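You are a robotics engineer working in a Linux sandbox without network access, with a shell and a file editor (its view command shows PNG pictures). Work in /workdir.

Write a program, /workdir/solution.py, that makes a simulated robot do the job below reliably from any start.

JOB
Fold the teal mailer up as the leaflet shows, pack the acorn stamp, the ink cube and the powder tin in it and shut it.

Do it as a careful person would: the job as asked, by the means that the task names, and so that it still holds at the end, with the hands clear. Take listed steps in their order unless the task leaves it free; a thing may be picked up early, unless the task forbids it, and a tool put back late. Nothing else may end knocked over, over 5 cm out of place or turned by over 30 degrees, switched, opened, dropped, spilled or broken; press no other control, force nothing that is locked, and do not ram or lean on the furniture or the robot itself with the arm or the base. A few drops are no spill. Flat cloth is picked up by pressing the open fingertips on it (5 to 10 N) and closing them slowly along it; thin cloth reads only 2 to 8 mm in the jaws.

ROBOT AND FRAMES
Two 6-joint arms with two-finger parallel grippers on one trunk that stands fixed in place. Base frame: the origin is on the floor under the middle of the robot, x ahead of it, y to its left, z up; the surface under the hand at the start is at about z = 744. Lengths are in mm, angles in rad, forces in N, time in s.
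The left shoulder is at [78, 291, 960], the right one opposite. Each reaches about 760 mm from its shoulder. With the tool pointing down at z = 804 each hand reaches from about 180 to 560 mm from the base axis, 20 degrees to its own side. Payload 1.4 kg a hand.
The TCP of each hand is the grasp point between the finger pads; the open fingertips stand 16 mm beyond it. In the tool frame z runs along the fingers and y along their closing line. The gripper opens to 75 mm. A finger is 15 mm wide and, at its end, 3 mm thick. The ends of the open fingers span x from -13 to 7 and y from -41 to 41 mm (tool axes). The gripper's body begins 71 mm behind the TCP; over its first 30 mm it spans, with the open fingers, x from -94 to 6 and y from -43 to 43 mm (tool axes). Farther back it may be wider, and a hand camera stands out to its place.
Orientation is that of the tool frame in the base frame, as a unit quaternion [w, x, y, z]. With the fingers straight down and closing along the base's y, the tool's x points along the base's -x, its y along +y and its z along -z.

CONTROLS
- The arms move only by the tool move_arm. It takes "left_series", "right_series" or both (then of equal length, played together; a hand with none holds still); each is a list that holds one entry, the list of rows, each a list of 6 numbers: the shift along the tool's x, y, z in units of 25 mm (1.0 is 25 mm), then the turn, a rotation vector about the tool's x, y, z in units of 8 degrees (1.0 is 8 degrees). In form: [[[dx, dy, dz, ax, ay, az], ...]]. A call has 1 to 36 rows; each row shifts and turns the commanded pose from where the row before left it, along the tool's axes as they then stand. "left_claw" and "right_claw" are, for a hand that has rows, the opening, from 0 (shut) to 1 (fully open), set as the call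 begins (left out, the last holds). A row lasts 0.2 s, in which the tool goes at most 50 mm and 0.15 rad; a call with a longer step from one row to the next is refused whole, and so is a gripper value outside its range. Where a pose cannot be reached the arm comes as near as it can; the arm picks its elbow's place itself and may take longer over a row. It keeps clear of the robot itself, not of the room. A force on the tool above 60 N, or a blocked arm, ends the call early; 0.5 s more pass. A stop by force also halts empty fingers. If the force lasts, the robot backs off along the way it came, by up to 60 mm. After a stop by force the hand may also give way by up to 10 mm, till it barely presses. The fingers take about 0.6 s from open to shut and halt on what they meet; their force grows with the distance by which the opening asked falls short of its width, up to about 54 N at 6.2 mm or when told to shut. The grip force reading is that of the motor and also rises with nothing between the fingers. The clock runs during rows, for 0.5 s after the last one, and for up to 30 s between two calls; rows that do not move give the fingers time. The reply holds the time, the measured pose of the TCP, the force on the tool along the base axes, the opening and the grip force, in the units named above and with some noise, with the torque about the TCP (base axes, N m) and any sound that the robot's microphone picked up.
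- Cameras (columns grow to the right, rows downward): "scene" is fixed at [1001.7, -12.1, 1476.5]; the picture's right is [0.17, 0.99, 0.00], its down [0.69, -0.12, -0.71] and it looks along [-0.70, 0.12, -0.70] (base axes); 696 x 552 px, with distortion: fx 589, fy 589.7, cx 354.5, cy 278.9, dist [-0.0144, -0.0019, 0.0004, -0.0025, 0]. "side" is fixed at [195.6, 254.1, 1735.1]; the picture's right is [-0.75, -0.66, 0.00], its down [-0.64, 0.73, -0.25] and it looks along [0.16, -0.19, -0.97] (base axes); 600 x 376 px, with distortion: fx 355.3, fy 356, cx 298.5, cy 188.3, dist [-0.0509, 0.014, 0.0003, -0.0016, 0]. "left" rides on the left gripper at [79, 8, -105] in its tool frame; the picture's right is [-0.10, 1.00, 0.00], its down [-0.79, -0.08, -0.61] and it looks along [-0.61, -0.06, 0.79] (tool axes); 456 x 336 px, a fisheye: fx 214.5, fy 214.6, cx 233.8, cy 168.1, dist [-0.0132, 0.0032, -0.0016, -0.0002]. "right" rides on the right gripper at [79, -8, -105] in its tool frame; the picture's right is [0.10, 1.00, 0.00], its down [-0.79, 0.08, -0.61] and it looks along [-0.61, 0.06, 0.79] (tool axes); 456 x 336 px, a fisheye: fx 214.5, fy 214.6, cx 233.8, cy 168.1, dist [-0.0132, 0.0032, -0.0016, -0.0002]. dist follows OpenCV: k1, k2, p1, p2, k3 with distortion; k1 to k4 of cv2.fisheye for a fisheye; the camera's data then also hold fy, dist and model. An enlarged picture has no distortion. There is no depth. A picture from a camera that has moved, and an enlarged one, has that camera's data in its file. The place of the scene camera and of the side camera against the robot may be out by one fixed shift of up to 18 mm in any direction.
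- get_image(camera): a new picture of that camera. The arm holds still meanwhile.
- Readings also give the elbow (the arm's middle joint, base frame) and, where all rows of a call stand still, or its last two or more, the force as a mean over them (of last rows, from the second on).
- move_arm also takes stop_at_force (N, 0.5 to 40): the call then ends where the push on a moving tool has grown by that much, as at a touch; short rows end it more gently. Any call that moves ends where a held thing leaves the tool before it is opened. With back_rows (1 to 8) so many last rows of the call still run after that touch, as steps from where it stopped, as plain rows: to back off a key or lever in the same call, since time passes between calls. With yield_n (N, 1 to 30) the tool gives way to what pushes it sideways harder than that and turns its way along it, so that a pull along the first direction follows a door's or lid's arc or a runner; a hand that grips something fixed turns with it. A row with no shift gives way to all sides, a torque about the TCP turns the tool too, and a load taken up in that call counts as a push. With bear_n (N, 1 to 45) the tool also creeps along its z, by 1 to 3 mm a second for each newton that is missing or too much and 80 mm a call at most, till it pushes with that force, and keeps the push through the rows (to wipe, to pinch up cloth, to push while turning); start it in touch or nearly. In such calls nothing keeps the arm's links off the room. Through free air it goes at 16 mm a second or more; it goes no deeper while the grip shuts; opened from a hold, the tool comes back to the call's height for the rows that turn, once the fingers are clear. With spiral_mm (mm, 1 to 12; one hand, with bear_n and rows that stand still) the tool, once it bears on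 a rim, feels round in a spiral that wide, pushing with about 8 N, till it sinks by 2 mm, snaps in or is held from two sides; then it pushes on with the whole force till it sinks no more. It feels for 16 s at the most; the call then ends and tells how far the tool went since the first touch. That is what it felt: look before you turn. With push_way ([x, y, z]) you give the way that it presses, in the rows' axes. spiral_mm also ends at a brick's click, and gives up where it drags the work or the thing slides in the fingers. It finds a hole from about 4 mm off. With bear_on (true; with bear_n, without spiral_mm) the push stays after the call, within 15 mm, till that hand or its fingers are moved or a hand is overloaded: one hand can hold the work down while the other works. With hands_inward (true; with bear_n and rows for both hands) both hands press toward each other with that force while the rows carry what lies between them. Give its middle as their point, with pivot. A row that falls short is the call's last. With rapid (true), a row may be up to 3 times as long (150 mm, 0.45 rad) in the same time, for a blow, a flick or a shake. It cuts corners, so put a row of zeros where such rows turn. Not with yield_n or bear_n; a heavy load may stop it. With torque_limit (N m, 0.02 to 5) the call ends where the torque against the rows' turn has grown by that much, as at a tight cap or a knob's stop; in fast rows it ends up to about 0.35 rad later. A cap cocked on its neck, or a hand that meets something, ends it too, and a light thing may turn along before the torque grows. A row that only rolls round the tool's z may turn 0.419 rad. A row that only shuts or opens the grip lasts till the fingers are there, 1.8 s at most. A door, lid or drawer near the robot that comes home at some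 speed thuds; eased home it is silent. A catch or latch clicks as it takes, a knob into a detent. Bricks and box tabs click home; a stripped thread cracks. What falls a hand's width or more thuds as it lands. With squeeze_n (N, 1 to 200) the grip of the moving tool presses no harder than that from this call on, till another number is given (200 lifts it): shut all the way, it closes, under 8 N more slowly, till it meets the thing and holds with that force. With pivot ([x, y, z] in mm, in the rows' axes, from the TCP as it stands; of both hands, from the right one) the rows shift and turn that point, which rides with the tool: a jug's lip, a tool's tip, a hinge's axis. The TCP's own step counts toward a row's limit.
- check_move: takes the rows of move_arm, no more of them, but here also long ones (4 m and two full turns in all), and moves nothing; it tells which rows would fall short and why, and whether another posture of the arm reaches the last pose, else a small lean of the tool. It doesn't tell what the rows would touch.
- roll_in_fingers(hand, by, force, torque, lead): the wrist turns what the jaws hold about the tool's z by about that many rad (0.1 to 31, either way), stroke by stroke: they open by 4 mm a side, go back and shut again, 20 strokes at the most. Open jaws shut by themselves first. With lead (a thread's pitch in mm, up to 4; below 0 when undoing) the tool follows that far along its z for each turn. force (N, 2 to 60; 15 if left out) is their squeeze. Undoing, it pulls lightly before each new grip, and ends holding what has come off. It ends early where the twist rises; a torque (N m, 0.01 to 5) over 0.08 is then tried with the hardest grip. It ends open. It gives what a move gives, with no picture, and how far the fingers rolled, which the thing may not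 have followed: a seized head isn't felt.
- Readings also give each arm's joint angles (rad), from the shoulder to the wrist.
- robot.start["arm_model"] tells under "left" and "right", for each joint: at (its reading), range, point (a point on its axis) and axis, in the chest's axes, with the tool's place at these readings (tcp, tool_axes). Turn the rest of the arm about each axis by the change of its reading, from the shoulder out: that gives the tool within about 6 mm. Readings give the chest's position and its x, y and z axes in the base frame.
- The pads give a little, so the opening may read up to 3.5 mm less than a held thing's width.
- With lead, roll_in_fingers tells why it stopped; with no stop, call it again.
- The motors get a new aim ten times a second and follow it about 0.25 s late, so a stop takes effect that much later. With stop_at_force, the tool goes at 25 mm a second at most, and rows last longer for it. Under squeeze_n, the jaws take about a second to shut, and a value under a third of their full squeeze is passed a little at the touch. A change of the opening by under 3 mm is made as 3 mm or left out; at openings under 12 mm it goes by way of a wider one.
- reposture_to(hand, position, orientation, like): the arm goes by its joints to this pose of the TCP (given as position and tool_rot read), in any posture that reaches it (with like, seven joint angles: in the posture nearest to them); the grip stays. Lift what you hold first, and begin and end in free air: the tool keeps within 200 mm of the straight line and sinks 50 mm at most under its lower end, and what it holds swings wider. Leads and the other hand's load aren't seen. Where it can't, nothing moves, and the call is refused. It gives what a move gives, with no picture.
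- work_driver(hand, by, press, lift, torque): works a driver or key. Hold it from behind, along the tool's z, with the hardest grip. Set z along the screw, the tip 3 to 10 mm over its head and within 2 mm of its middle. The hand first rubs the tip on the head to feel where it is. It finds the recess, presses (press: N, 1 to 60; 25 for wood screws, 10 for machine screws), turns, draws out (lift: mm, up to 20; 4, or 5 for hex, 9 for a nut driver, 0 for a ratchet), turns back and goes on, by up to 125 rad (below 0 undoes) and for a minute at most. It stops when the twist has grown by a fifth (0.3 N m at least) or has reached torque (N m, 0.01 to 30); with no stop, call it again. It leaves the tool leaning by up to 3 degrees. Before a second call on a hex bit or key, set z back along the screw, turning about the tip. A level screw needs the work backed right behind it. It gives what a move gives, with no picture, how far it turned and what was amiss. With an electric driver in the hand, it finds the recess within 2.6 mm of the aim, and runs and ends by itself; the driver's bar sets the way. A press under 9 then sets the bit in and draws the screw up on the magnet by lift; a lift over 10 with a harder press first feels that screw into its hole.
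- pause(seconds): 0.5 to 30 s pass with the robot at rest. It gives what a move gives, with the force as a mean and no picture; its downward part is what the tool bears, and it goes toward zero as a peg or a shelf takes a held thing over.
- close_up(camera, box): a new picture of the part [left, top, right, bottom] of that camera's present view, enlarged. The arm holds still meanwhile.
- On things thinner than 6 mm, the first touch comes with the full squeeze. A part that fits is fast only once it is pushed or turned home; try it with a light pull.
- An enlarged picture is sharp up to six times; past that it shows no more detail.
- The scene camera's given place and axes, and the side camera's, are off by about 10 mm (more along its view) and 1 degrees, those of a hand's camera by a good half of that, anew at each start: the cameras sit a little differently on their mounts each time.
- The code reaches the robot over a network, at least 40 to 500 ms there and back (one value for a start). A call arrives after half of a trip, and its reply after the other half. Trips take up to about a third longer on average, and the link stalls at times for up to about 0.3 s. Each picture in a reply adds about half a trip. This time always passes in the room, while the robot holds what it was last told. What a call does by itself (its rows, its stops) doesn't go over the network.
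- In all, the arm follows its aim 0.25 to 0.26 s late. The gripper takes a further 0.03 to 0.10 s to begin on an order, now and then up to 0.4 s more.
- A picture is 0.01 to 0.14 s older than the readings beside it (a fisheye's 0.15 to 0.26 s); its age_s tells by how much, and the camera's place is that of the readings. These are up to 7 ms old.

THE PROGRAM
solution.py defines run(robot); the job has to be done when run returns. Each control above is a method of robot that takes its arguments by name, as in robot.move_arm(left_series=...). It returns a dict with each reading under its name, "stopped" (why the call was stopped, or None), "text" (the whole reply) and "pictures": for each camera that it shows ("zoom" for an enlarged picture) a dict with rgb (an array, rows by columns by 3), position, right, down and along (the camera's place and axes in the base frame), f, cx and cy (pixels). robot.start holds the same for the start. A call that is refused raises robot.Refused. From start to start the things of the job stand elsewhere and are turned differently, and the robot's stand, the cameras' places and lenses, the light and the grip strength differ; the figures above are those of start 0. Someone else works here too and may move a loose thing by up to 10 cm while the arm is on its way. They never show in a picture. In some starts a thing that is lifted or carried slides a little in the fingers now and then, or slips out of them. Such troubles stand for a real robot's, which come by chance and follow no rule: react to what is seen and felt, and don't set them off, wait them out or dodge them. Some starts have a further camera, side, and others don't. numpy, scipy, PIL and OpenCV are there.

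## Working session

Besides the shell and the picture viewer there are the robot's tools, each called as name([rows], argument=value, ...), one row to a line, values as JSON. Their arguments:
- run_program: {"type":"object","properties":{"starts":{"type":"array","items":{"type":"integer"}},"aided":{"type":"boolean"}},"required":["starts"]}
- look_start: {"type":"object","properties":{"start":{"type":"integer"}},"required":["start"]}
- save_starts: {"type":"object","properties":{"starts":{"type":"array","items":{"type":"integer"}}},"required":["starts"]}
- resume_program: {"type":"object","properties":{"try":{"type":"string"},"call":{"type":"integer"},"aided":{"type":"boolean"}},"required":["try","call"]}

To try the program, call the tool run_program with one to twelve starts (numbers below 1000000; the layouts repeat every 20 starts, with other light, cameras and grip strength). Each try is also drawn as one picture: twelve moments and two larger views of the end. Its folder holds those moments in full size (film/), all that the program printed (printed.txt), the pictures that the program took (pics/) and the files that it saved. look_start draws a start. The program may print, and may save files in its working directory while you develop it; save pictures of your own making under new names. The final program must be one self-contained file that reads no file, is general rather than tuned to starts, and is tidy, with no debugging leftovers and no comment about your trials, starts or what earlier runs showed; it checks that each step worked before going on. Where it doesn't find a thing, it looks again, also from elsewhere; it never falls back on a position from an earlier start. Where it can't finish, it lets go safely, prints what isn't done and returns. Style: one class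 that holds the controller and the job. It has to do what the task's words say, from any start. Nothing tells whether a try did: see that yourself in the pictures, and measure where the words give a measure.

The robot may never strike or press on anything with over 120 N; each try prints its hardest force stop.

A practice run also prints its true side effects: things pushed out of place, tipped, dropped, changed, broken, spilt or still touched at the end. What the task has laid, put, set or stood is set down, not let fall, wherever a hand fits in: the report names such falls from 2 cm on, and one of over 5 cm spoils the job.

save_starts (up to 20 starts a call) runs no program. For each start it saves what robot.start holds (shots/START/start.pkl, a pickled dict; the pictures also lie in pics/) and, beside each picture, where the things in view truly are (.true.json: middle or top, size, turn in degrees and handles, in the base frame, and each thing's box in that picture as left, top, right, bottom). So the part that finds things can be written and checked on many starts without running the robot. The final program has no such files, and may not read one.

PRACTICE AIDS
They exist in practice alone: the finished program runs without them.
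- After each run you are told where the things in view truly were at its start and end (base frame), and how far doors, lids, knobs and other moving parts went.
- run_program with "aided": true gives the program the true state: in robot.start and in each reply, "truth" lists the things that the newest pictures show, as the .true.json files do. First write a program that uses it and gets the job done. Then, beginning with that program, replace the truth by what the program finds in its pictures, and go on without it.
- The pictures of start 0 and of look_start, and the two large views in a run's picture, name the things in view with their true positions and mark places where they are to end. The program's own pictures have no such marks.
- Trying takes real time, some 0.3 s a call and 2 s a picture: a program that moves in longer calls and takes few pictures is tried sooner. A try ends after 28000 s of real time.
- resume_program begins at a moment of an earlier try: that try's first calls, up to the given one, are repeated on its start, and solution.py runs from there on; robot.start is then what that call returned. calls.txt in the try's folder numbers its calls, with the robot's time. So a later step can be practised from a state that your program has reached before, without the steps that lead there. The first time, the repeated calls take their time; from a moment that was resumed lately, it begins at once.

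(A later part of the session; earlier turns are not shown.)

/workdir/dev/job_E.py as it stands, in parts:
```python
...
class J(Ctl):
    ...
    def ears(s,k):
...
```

run_program(starts=[60,61,64,67,68], aided=true)

```text
start 60: the program ran to its end; ended at 459 s after 264 calls; force stops 1, the hardest at 69 N; side effects: so mailer is still touched; so mailer left inner is still touched; picture: runs/070_start60/film.png
truly, at the start (base frame, mm): teal mailer middle [340.0, 232.0, 746.0], turned -64.0 degrees; acorn stamp middle [431.0, -208.0, 763.0], turned -124.0 degrees; teal mailer inside top [343.0, 234.0, 747.0], turned -64.0 degrees; ink cube middle [370.0, -162.0, 761.0], turned -138.0 degrees; powder tin middle [315.0, -108.0, 761.0], turned -120.0 degrees; teal mailer right outer wall middle [395.0, 120.0, 746.0], turned to -0.0 degrees (shut 90.0, open 0.0); teal mailer right front ear middle [317.0, 92.0, 746.0], turned to -0.0 degrees (shut 90.0, open 0.0); teal mailer right wall top middle [409.0, 91.0, 746.0], turned to 0.0 degrees (shut 90.0, open 0.0); teal mailer front wall middle [265.0, 196.0, 746.0], turned to 0.0 degrees (shut 90.0, open 0.0); teal mailer right back ear middle [464.0, 164.0, 746.0], turned to 0.0 degrees (shut 90.0, open 0.0); teal mailer back wall middle [414.0, 269.0, 746.0], turned to -0.0 degrees (shut 90.0, open 0.0); teal mailer right inner wall middle [423.0, 63.0, 746.0], turned to 0.0 degrees (shut 90.0, open 0.0); teal mailer right lid wing middle [534.0, 210.0, 746.0], turned to 0.0 degrees (shut 90.0, open 0.0); teal mailer lid middle [487.0, 305.0, 746.0], turned to -0.0 degrees (shut 90.0, open 0.0); teal mailer left outer wall middle [285.0, 345.0, 746.0], turned to -0.0 degrees (shut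 90.0, open 0.0); teal mailer left front ear middle [215.0, 301.0, 746.0], turned to -0.0 degrees (shut 90.0, open 0.0)
truly, at the end (base frame, mm): teal mailer middle [380.0, 176.0, 746.0], turned -78.0 degrees; acorn stamp middle [431.0, -208.0, 763.0], turned -124.0 degrees; teal mailer inside top [384.0, 177.0, 747.0], turned -78.0 degrees; ink cube middle [370.0, -162.0, 761.0], turned -138.0 degrees; powder tin middle [315.0, -108.0, 761.0], turned -120.0 degrees; teal mailer left inner wall middle [353.0, 305.0, 805.0], turned to 23.4 degrees (shut 90.0, open 0.0); teal mailer left wall top middle [350.0, 319.0, 777.0], turned to 68.6 degrees (shut 90.0, open 0.0); teal mailer left outer wall middle [355.0, 295.0, 760.0], turned to 28.3 degrees (shut 90.0, open 0.0); teal mailer left front ear middle [305.0, 272.0, 778.0], turned to 43.4 degrees (shut 90.0, open 0.0); teal mailer back wall middle [433.0, 187.0, 775.0], turned to 88.4 degrees (shut 90.0, open 0.0); teal mailer right back ear middle [429.0, 90.0, 774.0], turned to 85.3 degrees (shut 90.0, open 0.0); teal mailer front wall middle [313.0, 162.0, 771.0], turned to 59.8 degrees (shut 90.0, open 0.0); teal mailer left back ear middle [391.0, 275.0, 774.0], turned to 85.4 degrees (shut 90.0, open 0.0); teal mailer right outer wall middle [405.0, 54.0, 746.0], turned to 0.0 degrees (shut 90.0, open 0.0); teal mailer right front ear middle [339.0, 49.0, 771.0], turned to 5.5 degrees (shut 90.0, open 0.0); teal mailer left lid wing middle [443.0, 297.0, 847.0], turned to 0.6 degrees (shut 90.0, open 0.0)
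truly, parts that move: teal mailer right outer wall turns from 90 (shut) to 0 (open) degrees: -0 at the start, -0 to 1.8 on the way, 0 at the end; teal mailer right front ear turns from 90 (shut) to 0 (open) degrees: -0 at the start, -78.9 to 39.7 on the way, 5.5 at the end; teal mailer right wall top turns from 90 (shut) to 0 (open) degrees: 0 at the start, 0 to 0.4 on the way, 0.4 at the end; teal mailer front wall turns from 90 (shut) to 0 (open) degrees: 0 at the start, -0.6 to 162.3 on the way, 59.8 at the end; teal mailer right back ear turns from 90 (shut) to 0 (open) degrees: 0 at the start, -78.9 to 166.5 on the way, 85.3 at the end; teal mailer back wall turns from 90 (shut) to 0 (open) degrees: -0 at the start, -0 to 162.6 on the way, 88.4 at the end; teal mailer right inner wall turns from 90 (shut) to 0 (open) degrees: 0 at the start, 0 to 0 on the way, 0 at the end; teal mailer right lid wing turns from 90 (shut) to 0 (open) degrees: 0 at the start, -0.1 to 0.2 on the way, -0.1 at the end
 1024#263 L -140 -12 48 e -8 -4 32 F -3 -1 3 g0 | low=28 lfe=43 lwt=68 liw=23 Y=176
FAILED 9 crease the left side stopped in row 13 (left hand): the force on the tool passed its limit at 69 N (the readings are from after the stop); the commanded pose is now the measured one

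start 61: the program ran to its end; ended at 159 s after 89 calls; force stops 0; side effects: none; picture: runs/070_start61/film.png
truly, at the start (base frame, mm): teal mailer middle [273.0, 65.0, 748.0], turned -84.0 degrees; acorn stamp middle [418.0, -196.0, 765.0], turned 77.0 degrees; teal mailer inside top [277.0, 65.0, 750.0], turned -84.0 degrees; ink cube middle [488.0, -216.0, 764.0], turned 63.0 degrees; powder tin middle [555.0, -246.0, 763.0], turned 81.0 degrees; teal mailer front wall middle [191.0, 57.0, 748.0], turned to 0.0 degrees (shut 90.0, open 0.0); teal mailer right outer wall middle [285.0, -60.0, 748.0], turned to -0.0 degrees (shut 90.0, open 0.0); teal mailer back wall middle [356.0, 73.0, 748.0], turned to -0.0 degrees (shut 90.0, open 0.0); teal mailer right front ear middle [203.0, -59.0, 748.0], turned to -0.0 degrees (shut 90.0, open 0.0); teal mailer right back ear middle [366.0, -43.0, 748.0], turned to 0.0 degrees (shut 90.0, open 0.0); teal mailer right wall top middle [288.0, -92.0, 748.0], turned to 0.0 degrees (shut 90.0, open 0.0); teal mailer right inner wall middle [291.0, -123.0, 748.0], turned to 0.0 degrees (shut 90.0, open 0.0); teal mailer left outer wall middle [261.0, 189.0, 748.0], turned to -0.0 degrees (shut 90.0, open 0.0); teal mailer left front ear middle [181.0, 172.0, 748.0], turned to -0.0 degrees (shut 90.0, open 0.0); teal mailer lid middle [437.0, 81.0, 748.0], turned to -0.0 degrees (shut 90.0, open 0.0); teal mailer left back ear middle [343.0, 188.0, 748.0], turned to 0.0 degrees (shut 90.0, open 0.0)
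truly, at the end (base frame, mm): teal mailer middle [288.0, 80.0, 749.0], turned -83.0 degrees; acorn stamp middle [418.0, -196.0, 765.0], turned 77.0 degrees; teal mailer inside top [292.0, 80.0, 750.0], turned -83.0 degrees; ink cube middle [488.0, -216.0, 764.0], turned 63.0 degrees; powder tin middle [555.0, -246.0, 763.0], turned 81.0 degrees; teal mailer left wall top middle [267.0, 236.0, 748.0], turned to 0.0 degrees (shut 90.0, open 0.0); teal mailer left inner wall middle [263.0, 267.0, 749.0], turned to 0.0 degrees (shut 90.0, open 0.0); teal mailer left outer wall middle [271.0, 204.0, 749.0], turned to -0.0 degrees (shut 90.0, open 0.0); teal mailer left back ear middle [353.0, 205.0, 749.0], turned to 0.0 degrees (shut 90.0, open 0.0); teal mailer left front ear middle [192.0, 184.0, 749.0], turned to 0.0 degrees (shut 90.0, open 0.0); teal mailer left lid wing middle [437.0, 206.0, 749.0], turned to 0.0 degrees (shut 90.0, open 0.0); teal mailer back wall middle [370.0, 91.0, 749.0], turned to 0.0 degrees (shut 90.0, open 0.0); teal mailer front wall middle [206.0, 69.0, 749.0], turned to 0.0 degrees (shut 90.0, open 0.0); teal mailer lid middle [451.0, 101.0, 749.0], turned to -0.0 degrees (shut 90.0, open 0.0); teal mailer right inner wall middle [312.0, -108.0, 749.0], turned to 0.0 degrees (shut 90.0, open 0.0); stamp set parts board middle [487.0, -219.0, 751.0], turned 71.0 degrees
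truly, parts that move: teal mailer front wall turns from 90 (shut) to 0 (open) degrees: 0 at the start, 0 to 0 on the way, 0 at the end; teal mailer right outer wall turns from 90 (shut) to 0 (open) degrees: -0 at the start, -0 to -0 on the way, -0 at the end; teal mailer back wall turns from 90 (shut) to 0 (open) degrees: -0 at the start, -0 to -0 on the way, 0 at the end; teal mailer right front ear turns from 90 (shut) to 0 (open) degrees: -0 at the start, -0 to -0 on the way, 0 at the end; teal mailer right back ear turns from 90 (shut) to 0 (open) degrees: 0 at the start, 0 to 0 on the way, 0 at the end; teal mailer right wall top turns from 90 (shut) to 0 (open) degrees: 0 at the start, 0 to 0.1 on the way, 0.1 at the end; teal mailer right inner wall turns from 90 (shut) to 0 (open) degrees: 0 at the start, 0 to 0 on the way, 0 at the end; teal mailer left outer wall turns from 90 (shut) to 0 (open) degrees: -0 at the start, -0 to -0 on the way, -0 at the end
 779 look18 L 0.81  d -34 -30 0 3 tip -25 46 0
FAILED 1 lay the mailer out the mailer doesn't slide into place

start 64: the program ran to its end; ended at 155 s after 89 calls; force stops 0; side effects: none; picture: runs/070_start64/film.png
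truly, at the start (base frame, mm): teal mailer middle [251.0, 174.0, 749.0], turned -63.0 degrees; acorn stamp middle [490.0, -180.0, 766.0], turned -143.0 degrees; teal mailer inside top [255.0, 176.0, 750.0], turned -63.0 degrees; ink cube middle [449.0, -119.0, 764.0], turned -157.0 degrees; powder tin middle [418.0, -51.0, 765.0], turned -139.0 degrees; teal mailer right inner wall middle [338.0, 6.0, 749.0], turned to 0.0 degrees (shut 90.0, open 0.0); stamp set parts board middle [453.0, -117.0, 752.0], turned -149.0 degrees; teal mailer right wall top middle [323.0, 34.0, 749.0], turned to 0.0 degrees (shut 90.0, open 0.0); teal mailer right outer wall middle [308.0, 63.0, 749.0], turned to -0.0 degrees (shut 90.0, open 0.0); teal mailer right back ear middle [377.0, 108.0, 749.0], turned to 0.0 degrees (shut 90.0, open 0.0); teal mailer back wall middle [325.0, 212.0, 749.0], turned to -0.0 degrees (shut 90.0, open 0.0); teal mailer right front ear middle [232.0, 34.0, 749.0], turned to -0.0 degrees (shut 90.0, open 0.0); teal mailer front wall middle [178.0, 136.0, 749.0], turned to 0.0 degrees (shut 90.0, open 0.0); teal mailer right lid wing middle [446.0, 156.0, 749.0], turned to 0.0 degrees (shut 90.0, open 0.0); teal mailer lid middle [397.0, 249.0, 749.0], turned to -0.0 degrees (shut 90.0, open 0.0); teal mailer left back ear middle [271.0, 315.0, 749.0], turned to 0.0 degrees (shut 90.0, open 0.0)
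truly, at the end (base frame, mm): teal mailer middle [252.0, 175.0, 749.0], turned -63.0 degrees; acorn stamp middle [490.0, -180.0, 766.0], turned -143.0 degrees; teal mailer inside top [255.0, 176.0, 750.0], turned -63.0 degrees; ink cube middle [449.0, -119.0, 764.0], turned -157.0 degrees; powder tin middle [418.0, -51.0, 765.0], turned -139.0 degrees; teal mailer left outer wall middle [194.0, 286.0, 749.0], turned to 0.0 degrees (shut 90.0, open 0.0); teal mailer left wall top middle [179.0, 314.0, 749.0], turned to -0.0 degrees (shut 90.0, open 0.0); teal mailer left inner wall middle [165.0, 343.0, 749.0], turned to -0.0 degrees (shut 90.0, open 0.0); teal mailer left back ear middle [271.0, 315.0, 749.0], turned to 0.0 degrees (shut 90.0, open 0.0); teal mailer left front ear middle [126.0, 240.0, 749.0], turned to 0.0 degrees (shut 90.0, open 0.0); teal mailer back wall middle [326.0, 213.0, 749.0], turned to 0.0 degrees (shut 90.0, open 0.0); teal mailer left lid wing middle [350.0, 344.0, 749.0], turned to 0.0 degrees (shut 90.0, open 0.0); teal mailer front wall middle [178.0, 137.0, 749.0], turned to 0.0 degrees (shut 90.0, open 0.0); teal mailer lid middle [398.0, 250.0, 749.0], turned to -0.0 degrees (shut 90.0, open 0.0); stamp set parts board middle [453.0, -117.0, 752.0], turned -149.0 degrees; teal mailer right back ear middle [377.0, 109.0, 749.0], turned to 0.0 degrees (shut 90.0, open 0.0)
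truly, parts that move: teal mailer right inner wall turns from 90 (shut) to 0 (open) degrees: 0 at the start, 0 to 0 on the way, -0 at the end; teal mailer right wall top turns from 90 (shut) to 0 (open) degrees: 0 at the start, 0 to 0.2 on the way, 0.2 at the end; teal mailer right outer wall turns from 90 (shut) to 0 (open) degrees: -0 at the start, -0 to -0 on the way, -0 at the end; teal mailer right back ear turns from 90 (shut) to 0 (open) degrees: 0 at the start, 0 to 0 on the way, 0 at the end; teal mailer back wall turns from 90 (shut) to 0 (open) degrees: -0 at the start, -0 to -0 on the way, 0 at the end; teal mailer right front ear turns from 90 (shut) to 0 (open) degrees: -0 at the start, -0 to -0 on the way, 0 at the end; teal mailer front wall turns from 90 (shut) to 0 (open) degrees: 0 at the start, 0 to 0 on the way, 0 at the end; teal mailer right lid wing turns from 90 (shut) to 0 (open) degrees: 0 at the start, 0 to 0 on the way, 0 at the end
 779 look18 L 0.13/0.74/0.74  d -36 -20 0 -4 tip 0 32 0
FAILED 1 lay the mailer out the mailer doesn't slide into place

start 67: the program ran to its end; ended at 52 s after 39 calls; force stops 0; side effects: none; picture: runs/070_start67/film.png
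truly, at the start (base frame, mm): teal mailer middle [297.0, 283.0, 734.0], turned -55.0 degrees; acorn stamp middle [312.0, -212.0, 750.0], turned -160.0 degrees; teal mailer inside top [301.0, 285.0, 736.0], turned -55.0 degrees; ink cube middle [289.0, -139.0, 750.0], turned -174.0 degrees; powder tin middle [278.0, -63.0, 750.0], turned -156.0 degrees; stamp set parts board middle [294.0, -138.0, 736.0], turned -166.0 degrees; teal mailer back wall middle [366.0, 330.0, 734.0], turned to -0.0 degrees (shut 90.0, open 0.0); teal mailer right back ear middle [431.0, 234.0, 734.0], turned to 0.0 degrees (shut 90.0, open 0.0); teal mailer right outer wall middle [369.0, 180.0, 734.0], turned to -0.0 degrees (shut 90.0, open 0.0); teal mailer right wall top middle [387.0, 154.0, 734.0], turned to 0.0 degrees (shut 90.0, open 0.0); teal mailer front wall middle [229.0, 236.0, 734.0], turned to 0.0 degrees (shut 90.0, open 0.0); teal mailer right front ear middle [296.0, 141.0, 734.0], turned to -0.0 degrees (shut 90.0, open 0.0); teal mailer lid middle [432.0, 377.0, 734.0], turned to -0.0 degrees (shut 90.0, open 0.0); teal mailer right lid wing middle [493.0, 290.0, 734.0], turned to 0.0 degrees (shut 90.0, open 0.0); teal mailer right inner wall middle [405.0, 127.0, 734.0], turned to 0.0 degrees (shut 90.0, open 0.0); teal mailer left back ear middle [298.0, 425.0, 734.0], turned to 0.0 degrees (shut 90.0, open 0.0)
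truly, at the end (base frame, mm): teal mailer middle [297.0, 283.0, 734.0], turned -55.0 degrees; acorn stamp middle [312.0, -212.0, 750.0], turned -160.0 degrees; teal mailer inside top [301.0, 285.0, 736.0], turned -55.0 degrees; ink cube middle [289.0, -139.0, 750.0], turned -174.0 degrees; powder tin middle [278.0, -63.0, 750.0], turned -156.0 degrees; teal mailer left back ear middle [298.0, 425.0, 734.0], turned to 0.0 degrees (shut 90.0, open 0.0); teal mailer left outer wall middle [226.0, 386.0, 734.0], turned to -0.0 degrees (shut 90.0, open 0.0); teal mailer back wall middle [366.0, 330.0, 734.0], turned to -0.0 degrees (shut 90.0, open 0.0); teal mailer left lid wing middle [373.0, 464.0, 734.0], turned to 0.0 degrees (shut 90.0, open 0.0); teal mailer left wall top middle [208.0, 412.0, 734.0], turned to 0.0 degrees (shut 90.0, open 0.0); teal mailer lid middle [432.0, 377.0, 734.0], turned to -0.0 degrees (shut 90.0, open 0.0); teal mailer left inner wall middle [189.0, 438.0, 734.0], turned to 0.0 degrees (shut 90.0, open 0.0); stamp set parts board middle [294.0, -138.0, 736.0], turned -166.0 degrees; teal mailer left front ear middle [164.0, 332.0, 734.0], turned to -0.0 degrees (shut 90.0, open 0.0); teal mailer front wall middle [229.0, 236.0, 734.0], turned to 0.0 degrees (shut 90.0, open 0.0); teal mailer tuck flap middle [496.0, 421.0, 734.0], turned to -0.0 degrees (shut 90.0, open 0.0)
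truly, parts that move: teal mailer back wall turns from 90 (shut) to 0 (open) degrees: -0 at the start, -0 to -0 on the way, -0 at the end; teal mailer right back ear turns from 90 (shut) to 0 (open) degrees: 0 at the start, 0 to 0 on the way, 0 at the end; teal mailer right outer wall turns from 90 (shut) to 0 (open) degrees: -0 at the start, -0 to -0 on the way, -0 at the end; teal mailer right wall top turns from 90 (shut) to 0 (open) degrees: 0 at the start, 0 to 0 on the way, 0 at the end; teal mailer front wall turns from 90 (shut) to 0 (open) degrees: 0 at the start, 0 to 0 on the way, 0 at the end; teal mailer right front ear turns from 90 (shut) to 0 (open) degrees: -0 at the start, -0 to -0 on the way, -0 at the end; teal mailer lid turns from 90 (shut) to 0 (open) degrees: -0 at the start, -0 to -0 on the way, -0 at the end; teal mailer right lid wing turns from 90 (shut) to 0 (open) degrees: 0 at the start, 0 to 0 on the way, 0 at the end
   find 26 powder tin None 278 -63
FAILED 1 lay the mailer out the powder tin isn't in view

start 68: the program ran to its end; ended at 608 s after 305 calls; force stops 1, the hardest at 70 N; side effects: so mailer is still touched; so mailer right inner is still touched; picture: runs/070_start68/film.png
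truly, at the start (base frame, mm): teal mailer middle [457.0, 217.0, 748.0], turned -88.0 degrees; acorn stamp middle [484.0, -133.0, 764.0], turned -102.0 degrees; teal mailer inside top [461.0, 217.0, 749.0], turned -88.0 degrees; ink cube middle [417.0, -115.0, 764.0], turned -116.0 degrees; powder tin middle [354.0, -86.0, 764.0], turned -98.0 degrees; stamp set parts board middle [418.0, -111.0, 750.0], turned -108.0 degrees; teal mailer front wall middle [374.0, 214.0, 748.0], turned to 0.0 degrees (shut 90.0, open 0.0); teal mailer left front ear middle [372.0, 330.0, 748.0], turned to -0.0 degrees (shut 90.0, open 0.0); teal mailer right front ear middle [378.0, 98.0, 748.0], turned to -0.0 degrees (shut 90.0, open 0.0); teal mailer right inner wall middle [462.0, 28.0, 748.0], turned to 0.0 degrees (shut 90.0, open 0.0); teal mailer right wall top middle [461.0, 59.0, 748.0], turned to 0.0 degrees (shut 90.0, open 0.0); teal mailer left outer wall middle [453.0, 342.0, 748.0], turned to -0.0 degrees (shut 90.0, open 0.0); teal mailer right outer wall middle [460.0, 92.0, 748.0], turned to -0.0 degrees (shut 90.0, open 0.0); teal mailer left wall top middle [452.0, 374.0, 748.0], turned to 0.0 degrees (shut 90.0, open 0.0); teal mailer back wall middle [540.0, 219.0, 748.0], turned to -0.0 degrees (shut 90.0, open 0.0); teal mailer left inner wall middle [451.0, 406.0, 748.0], turned to 0.0 degrees (shut 90.0, open 0.0)
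truly, at the end (base frame, mm): teal mailer middle [390.0, 225.0, 757.0], turned -77.0 degrees; acorn stamp middle [484.0, -133.0, 764.0], turned -102.0 degrees; teal mailer inside top [394.0, 226.0, 758.0], turned -77.0 degrees; ink cube middle [417.0, -115.0, 764.0], turned -116.0 degrees; powder tin middle [354.0, -86.0, 764.0], turned -98.0 degrees; teal mailer right inner wall middle [422.0, 85.0, 808.0], turned to 9.0 degrees (shut 90.0, open 0.0); teal mailer right wall top middle [424.0, 77.0, 778.0], turned to 89.7 degrees (shut 90.0, open 0.0); teal mailer right outer wall middle [417.0, 104.0, 770.0], turned to 2.9 degrees (shut 90.0, open 0.0); teal mailer right front ear middle [364.0, 104.0, 795.0], turned to 4.7 degrees (shut 90.0, open 0.0); teal mailer left inner wall middle [370.0, 314.0, 779.0], turned to 95.8 degrees (shut 90.0, open 0.0); teal mailer back wall middle [442.0, 240.0, 786.0], turned to 90.8 degrees (shut 90.0, open 0.0); teal mailer front wall middle [337.0, 216.0, 786.0], turned to 89.6 degrees (shut 90.0, open 0.0); teal mailer left outer wall middle [369.0, 321.0, 777.0], turned to 89.6 degrees (shut 90.0, open 0.0); teal mailer left back ear middle [399.0, 324.0, 775.0], turned to 89.5 degrees (shut 90.0, open 0.0); teal mailer right back ear middle [439.0, 143.0, 793.0], turned to 86.9 degrees (shut 90.0, open 0.0); teal mailer left front ear middle [340.0, 311.0, 776.0], turned to 89.5 degrees (shut 90.0, open 0.0)
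truly, parts that move: teal mailer front wall turns from 90 (shut) to 0 (open) degrees: 0 at the start, 0 to 162.3 on the way, 89.6 at the end; teal mailer left front ear turns from 90 (shut) to 0 (open) degrees: -0 at the start, -78.9 to 170.3 on the way, 89.5 at the end; teal mailer right front ear turns from 90 (shut) to 0 (open) degrees: -0 at the start, -78.9 to 18.4 on the way, 4.7 at the end; teal mailer right inner wall turns from 90 (shut) to 0 (open) degrees: 0 at the start, 0 to 16.6 on the way, 9 at the end; teal mailer right wall top turns from 90 (shut) to 0 (open) degrees: 0 at the start, 0 to 96.1 on the way, 89.7 at the end; teal mailer left outer wall turns from 90 (shut) to 0 (open) degrees: -0 at the start, -0 to 90.4 on the way, 89.6 at the end; teal mailer right outer wall turns from 90 (shut) to 0 (open) degrees: -0 at the start, -0.5 to 2.9 on the way, 2.9 at the end; teal mailer left wall top turns from 90 (shut) to 0 (open) degrees: 0 at the start, -0.1 to 135.8 on the way, 83.4 at the end
 1011#304 R 143 -11 65 e 53 -3 -31 F 3 -1 -4 g2 GIVE 1 22 | riw=9 rwt=90 X=390 Y=225 Z=757 tilt=5
FAILED 11 raise the right side stopped in row 7 (left hand): the force on the tool passed its limit at 70 N (the readings are from after the stop); the commanded pose is now the measured one
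```

```bash
cd /workdir && W=140 dev/o 070_start61 1 | grep -v find | head -14; W=140 dev/o 070_start64 1 | grep -v find| head -8; grep -E "^ (77[0-9]|73[0-9]|74[0-9])#" runs/070_start64/out.txt | head -6 | cut -c1-150;  grep find runs/070_start67/out.txt | grep tin; W=130 dev/o 070_start68 5 6
```

```text
== 1 lay the mailer out, from call 28
   place 287 73 -83 -> 335 120 -84 room [21.2]
 738#47 L -151 128 0 F 3 1 2 g0 R 97 31 4 e 13 -19 2 F 5 -8 8 g0 | X=276 Y=68
 779 look15 L 0.12/0.98  d -45 -44 0 2 tip -38 54 0
 738#58 L -147 129 0 F 2 -2 1 g0 R 103 26 4 e 15 -21 2 F 5 -8 7 g0 | X=280 Y=72
 779 look16 L 0.08/0.97  d -41 -40 0 2 tip -34 51 0
 738#69 L -142 122 0 F 0 -6 4 g0 R 108 19 3 e 17 -22 1 F 6 -7 8 g0 | X=283 Y=75
 779 look17 L 0.72/0.98  d -37 -37 0 3 tip -31 49 0
 738#80 L -140 125 0 F 2 -2 1 g0 R 112 12 4 e 18 -24 2 F 5 -7 8 g0 | X=286 Y=78
 746#82 L -141 128 0 F 0 -4 3 g0 R 95 33 7 e 19 -32 5 F 8 -11 11 g0 | X=288 Y=80
 779 look18 L 0.81  d -34 -30 0 3 tip -25 46 0
FAILED 1 lay the mailer out the mailer doesn't slide into place
== 1 lay the mailer out, from call 28
   place 246 170 -64 -> 285 190 -60 room [7.2]
 779 look15 L 0.12/0.74/0.74  d -36 -20 0 -4 tip 0 33 1
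 779 look16 L 0.13/0.74/0.74  d -36 -20 0 -4 tip 0 32 0
 779 look17 L 0.11/0.73/0.74  d -36 -20 0 -4 tip 0 32 0
 779 look18 L 0.13/0.74/0.74  d -36 -20 0 -4 tip 0 32 0
FAILED 1 lay the mailer out the mailer doesn't slide into place
 773#45 L -72 160 53 e -2 0 1 F 0 1 1 g0 R 124 0 53 e -1 0 1 F 0 -2 1 g0 | 
 774#46 L -72 160 2 e -2 0 0 F 0 1 14 g0 R 126 -4 1 e 1 -4 -1 F 2 -2 9 g0 | 
 738#47 L -78 173 3 e 3 -25 1 F 1 -7 6 g0 R 131 13 0 e 7 -38 -2 F 2 -9 6 g0 | 
 746#48 L -85 194 3 e 0 -25 1 F 0 -7 5 g0 R 129 42 0 e 10 -37 -2 F 3 -9 6 g0 | 
 746#49 L -85 197 3 e -1 -26 1 F 0 -6 6 g0 R 129 48 1 e 13 -36 -1 F 4 -9 6 g0 | 
 746#50 L -85 199 3 e -2 -25 1 F -1 -8 5 g0 R 127 49 1 e 14 -35 -1 F 5 -10 8 g0 | 
   find 14 powder tin None 278 -63
   find 17 powder tin None 278 -63
   find 20 powder tin None 278 -63
   find 23 powder tin None 278 -63
   find 26 powder tin None 278 -63
== 5 fold the right ears, from call 181
 938 look33 R 0.96  d 3 1 0 0 tip 1 -3 0 f=92(97) lfe=-40(-45) lbe=-41(-45) rfe=-31(-45)
 940 look34 L 0.89  d -2 0 0 0 tip 0 2 0 lbe=-41(-45)
 952 look35 R 0.93  d 0 -1 0 0 tip -1 0 0 lbe=-41(-45)
 954#194 R 103 48 32 F 0 13 -1 g0 GIVE 3 5 | bw=100 rbe=16
 955#195 R 176 60 80 F -1 8 -2 g0 | bw=94 rbe=2
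 960 look36 R 0.85  d 0 0 0 0 tip 0 0 0 b=85(94) lbe=-39(-45) rbe=40(2)
 962#199 R 57 49 28 F 5 -7 1 g0 | bw=81 rbe=168 l=-36
 963#200 R 112 23 24 F 3 -5 0 g0 | rbe=87
 960 look37 R 0.94  d 0 1 -1 0 tip 1 1 0 lbe=-39(-45)
 962#205 R 66 -64 18 F 0 1 4 g0 | rfe=18
 963#206 R 111 -32 23 F -3 2 -1 g0 | X=393 yaw=-77
 964#207 R 160 0 68 F 2 -4 0 g0 | rfe=5
   fw=97 lfe=-45 rfe=5 bw=82 rbe=87 lbe=-45 l=-36 X=394 Y=227 Z=748 yaw=-77
== 6 fold the left ears, from call 208
```

```bash
cd /workdir && grep -h "place" runs/070_start6[08]/out.txt; W=130 dev/o 070_start60 4 7 | grep -v "^ 83[0-9]"
```

```text
   place 344 237 -63 -> 365 170 -72 room [23.2]
   place 357 207 -66 -> 380 180 -80 room [21.6]
   place 460 212 -89 -> 410 210 -84 room [21.6]
   place 423 208 -89 -> 380 220 -84 room [22.]
== 4 crease the front wall, from call 160
 894 look26 R 0.91  d 0 1 0 0 tip 2 0 0 lbe=-31(-45) rbe=-31(-45)
 896 look27 L 0.94  d 0 0 0 0 tip 0 0 0 lbe=-41(-45) rbe=-31(-45)
 898#168 L -49 -35 42 F 0 -6 1 g38 | fw=115
 899#169 L -50 -24 38 F 0 -5 2 g38 | fw=129
 901#179 L -50 -64 53 F 0 3 -2 g38 | rfe=-42 fw=94 lfe=-42
   rfe=-42 fw=94 rbe=-45 bw=93 l=-33 lfe=-42 lbe=-45 X=379 Y=178 Z=746 yaw=-79
== 5 fold the right ears, from call 181
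 938 look28 R 0.96  d 3 2 0 0 tip 2 -3 0 lbe=-41(-45) rfe=-31(-42)
 940 look29 L 0.90  d -1 -1 0 0 tip -1 1 0
 952 look30 R 0.92  d 1 -4 -1 0 tip -5 1 -4
 954#194 R 101 18 30 F 1 2 0 g0 GIVE 3 7 | rbe=74
 955#195 R 177 59 79 F 1 6 -1 g0 | rbe=32
 960 look31 R 0.89  d 0 3 0 1 tip 4 -3 0 b=88(92) lbe=-41(-45) rbe=39(32)
 962#199 R 57 47 29 F 2 -4 0 g0 | rbe=166 bw=81
 963#200 R 112 22 23 F 2 -5 0 g0 | rbe=85
 960 look32 R 0.94  d -1 2 -1 0 tip 2 0 1 lbe=-41(-45)
 962#205 R 119 -49 21 F 31 -2 29 g0 | rfe=39
 964#207 R 162 -2 69 F -1 1 -1 g0 | rfe=6
   rfe=6 fw=94 rbe=85 bw=81 l=-34 lfe=-42 lbe=-45 X=379 Y=178 Z=746 yaw=-79
== 6 fold the left ears, from call 208
 938 look33 L 0.91  d 0 -1 0 0 tip -1 0 0 f=75(94) rfe=85(6)
 940 look34 R 0.61  d 1 0 0 0 tip 0 -1 0 f=78(94) rfe=86(6)
 952 look35 L 0.95  d -2 2 0 0 tip 3 2 -1 f=78(94) rfe=86(6)
 954#221 L -101 18 30 F -3 2 -4 g0 | lbe=81
 955#222 L -174 59 78 F -1 2 -1 g0 | lbe=39
 960 look36 L 0.64  d 1 -2 0 0 tip -2 -2 0 f=79(94) lbe=43(39) rfe=86(6)
 962#226 L -58 48 28 F -1 -3 2 g0 | bw=76 lbe=167
 963#227 L -113 20 24 F 0 -1 0 g0 | lbe=86
 960 look37 L 0.84  d -1 1 0 0 tip 1 2 0 f=79(94) lbe=89(86) rfe=86(6) rbe=89(85)
 962#232 L -124 -44 19 F -37 0 46 g0 | lfe=43
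 963#233 L -121 -31 21 F -3 1 -3 g0 | lfe=45
 964#234 L -160 -2 71 F 0 1 -2 g0 | lfe=10
   rfe=6 fw=94 rbe=85 bw=76 l=-34 lfe=10 lbe=86 X=379 Y=178 Z=746 yaw=-79
== 7 square the walls, from call 235
```

```bash
cd /workdir
cd dev; cat t_f.py; python t_f.py 070_start67:14,20
```

```text
"""t_f.py RUN:ids  show finder inputs"""
from relook import *
def loadf(f):
    pre,raw,(n,a),truth=pickle.load(open(f,'rb'));j=revive(pickle.loads(pre));j.truth=truth;return j,j.develop(j.placed(raw,RIGHT)),n,a
if __name__=='__main__':
  ims=[]
  for arg in sys.argv[1:]:
    run,ids=arg.split(':')
    for i in ids.split(','):
        j,c,n,a=loadf(glob.glob(f'/workdir/runs/{run}*/find{int(i):03d}.pkl')[0]);r=Job.find_thing(j,c,n,*a);print(i,n,r,j.table_hue[RIGHT]*100)
        p=j.truth[n]['centre'] if j.truth else a[0];G=project(c,grid(p[0]+np.arange(56,-56,-1/3),p[1]+np.arange(56,-56,-1/3),j.frame()[0][2]+23));w=np.nan_to_num(sample(c['smooth'],G));L=np.log(w+4)
        ims.append(np.hstack([c['rgb'][...,::-1],w[...,::-1].clip(0,255)]+[np.dstack([(v*200).clip(0,255)]*3) for v in(L[...,0]-L[...,1],L[...,0]-L[...,2])]).astype('u1'));print(np.percentile((L[...,0]-L[...,1])[120:216,120:216],[30,50,70,80,90])*100)
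  sheet(ims,1)
14 powder tin None [100.   91.4  80.8]
[-5.1  0.   2.4  3.4  4.9]
20 powder tin None [100.   91.4  80.8]
[-0.3  1.3  2.1  2.9  4. ]
```

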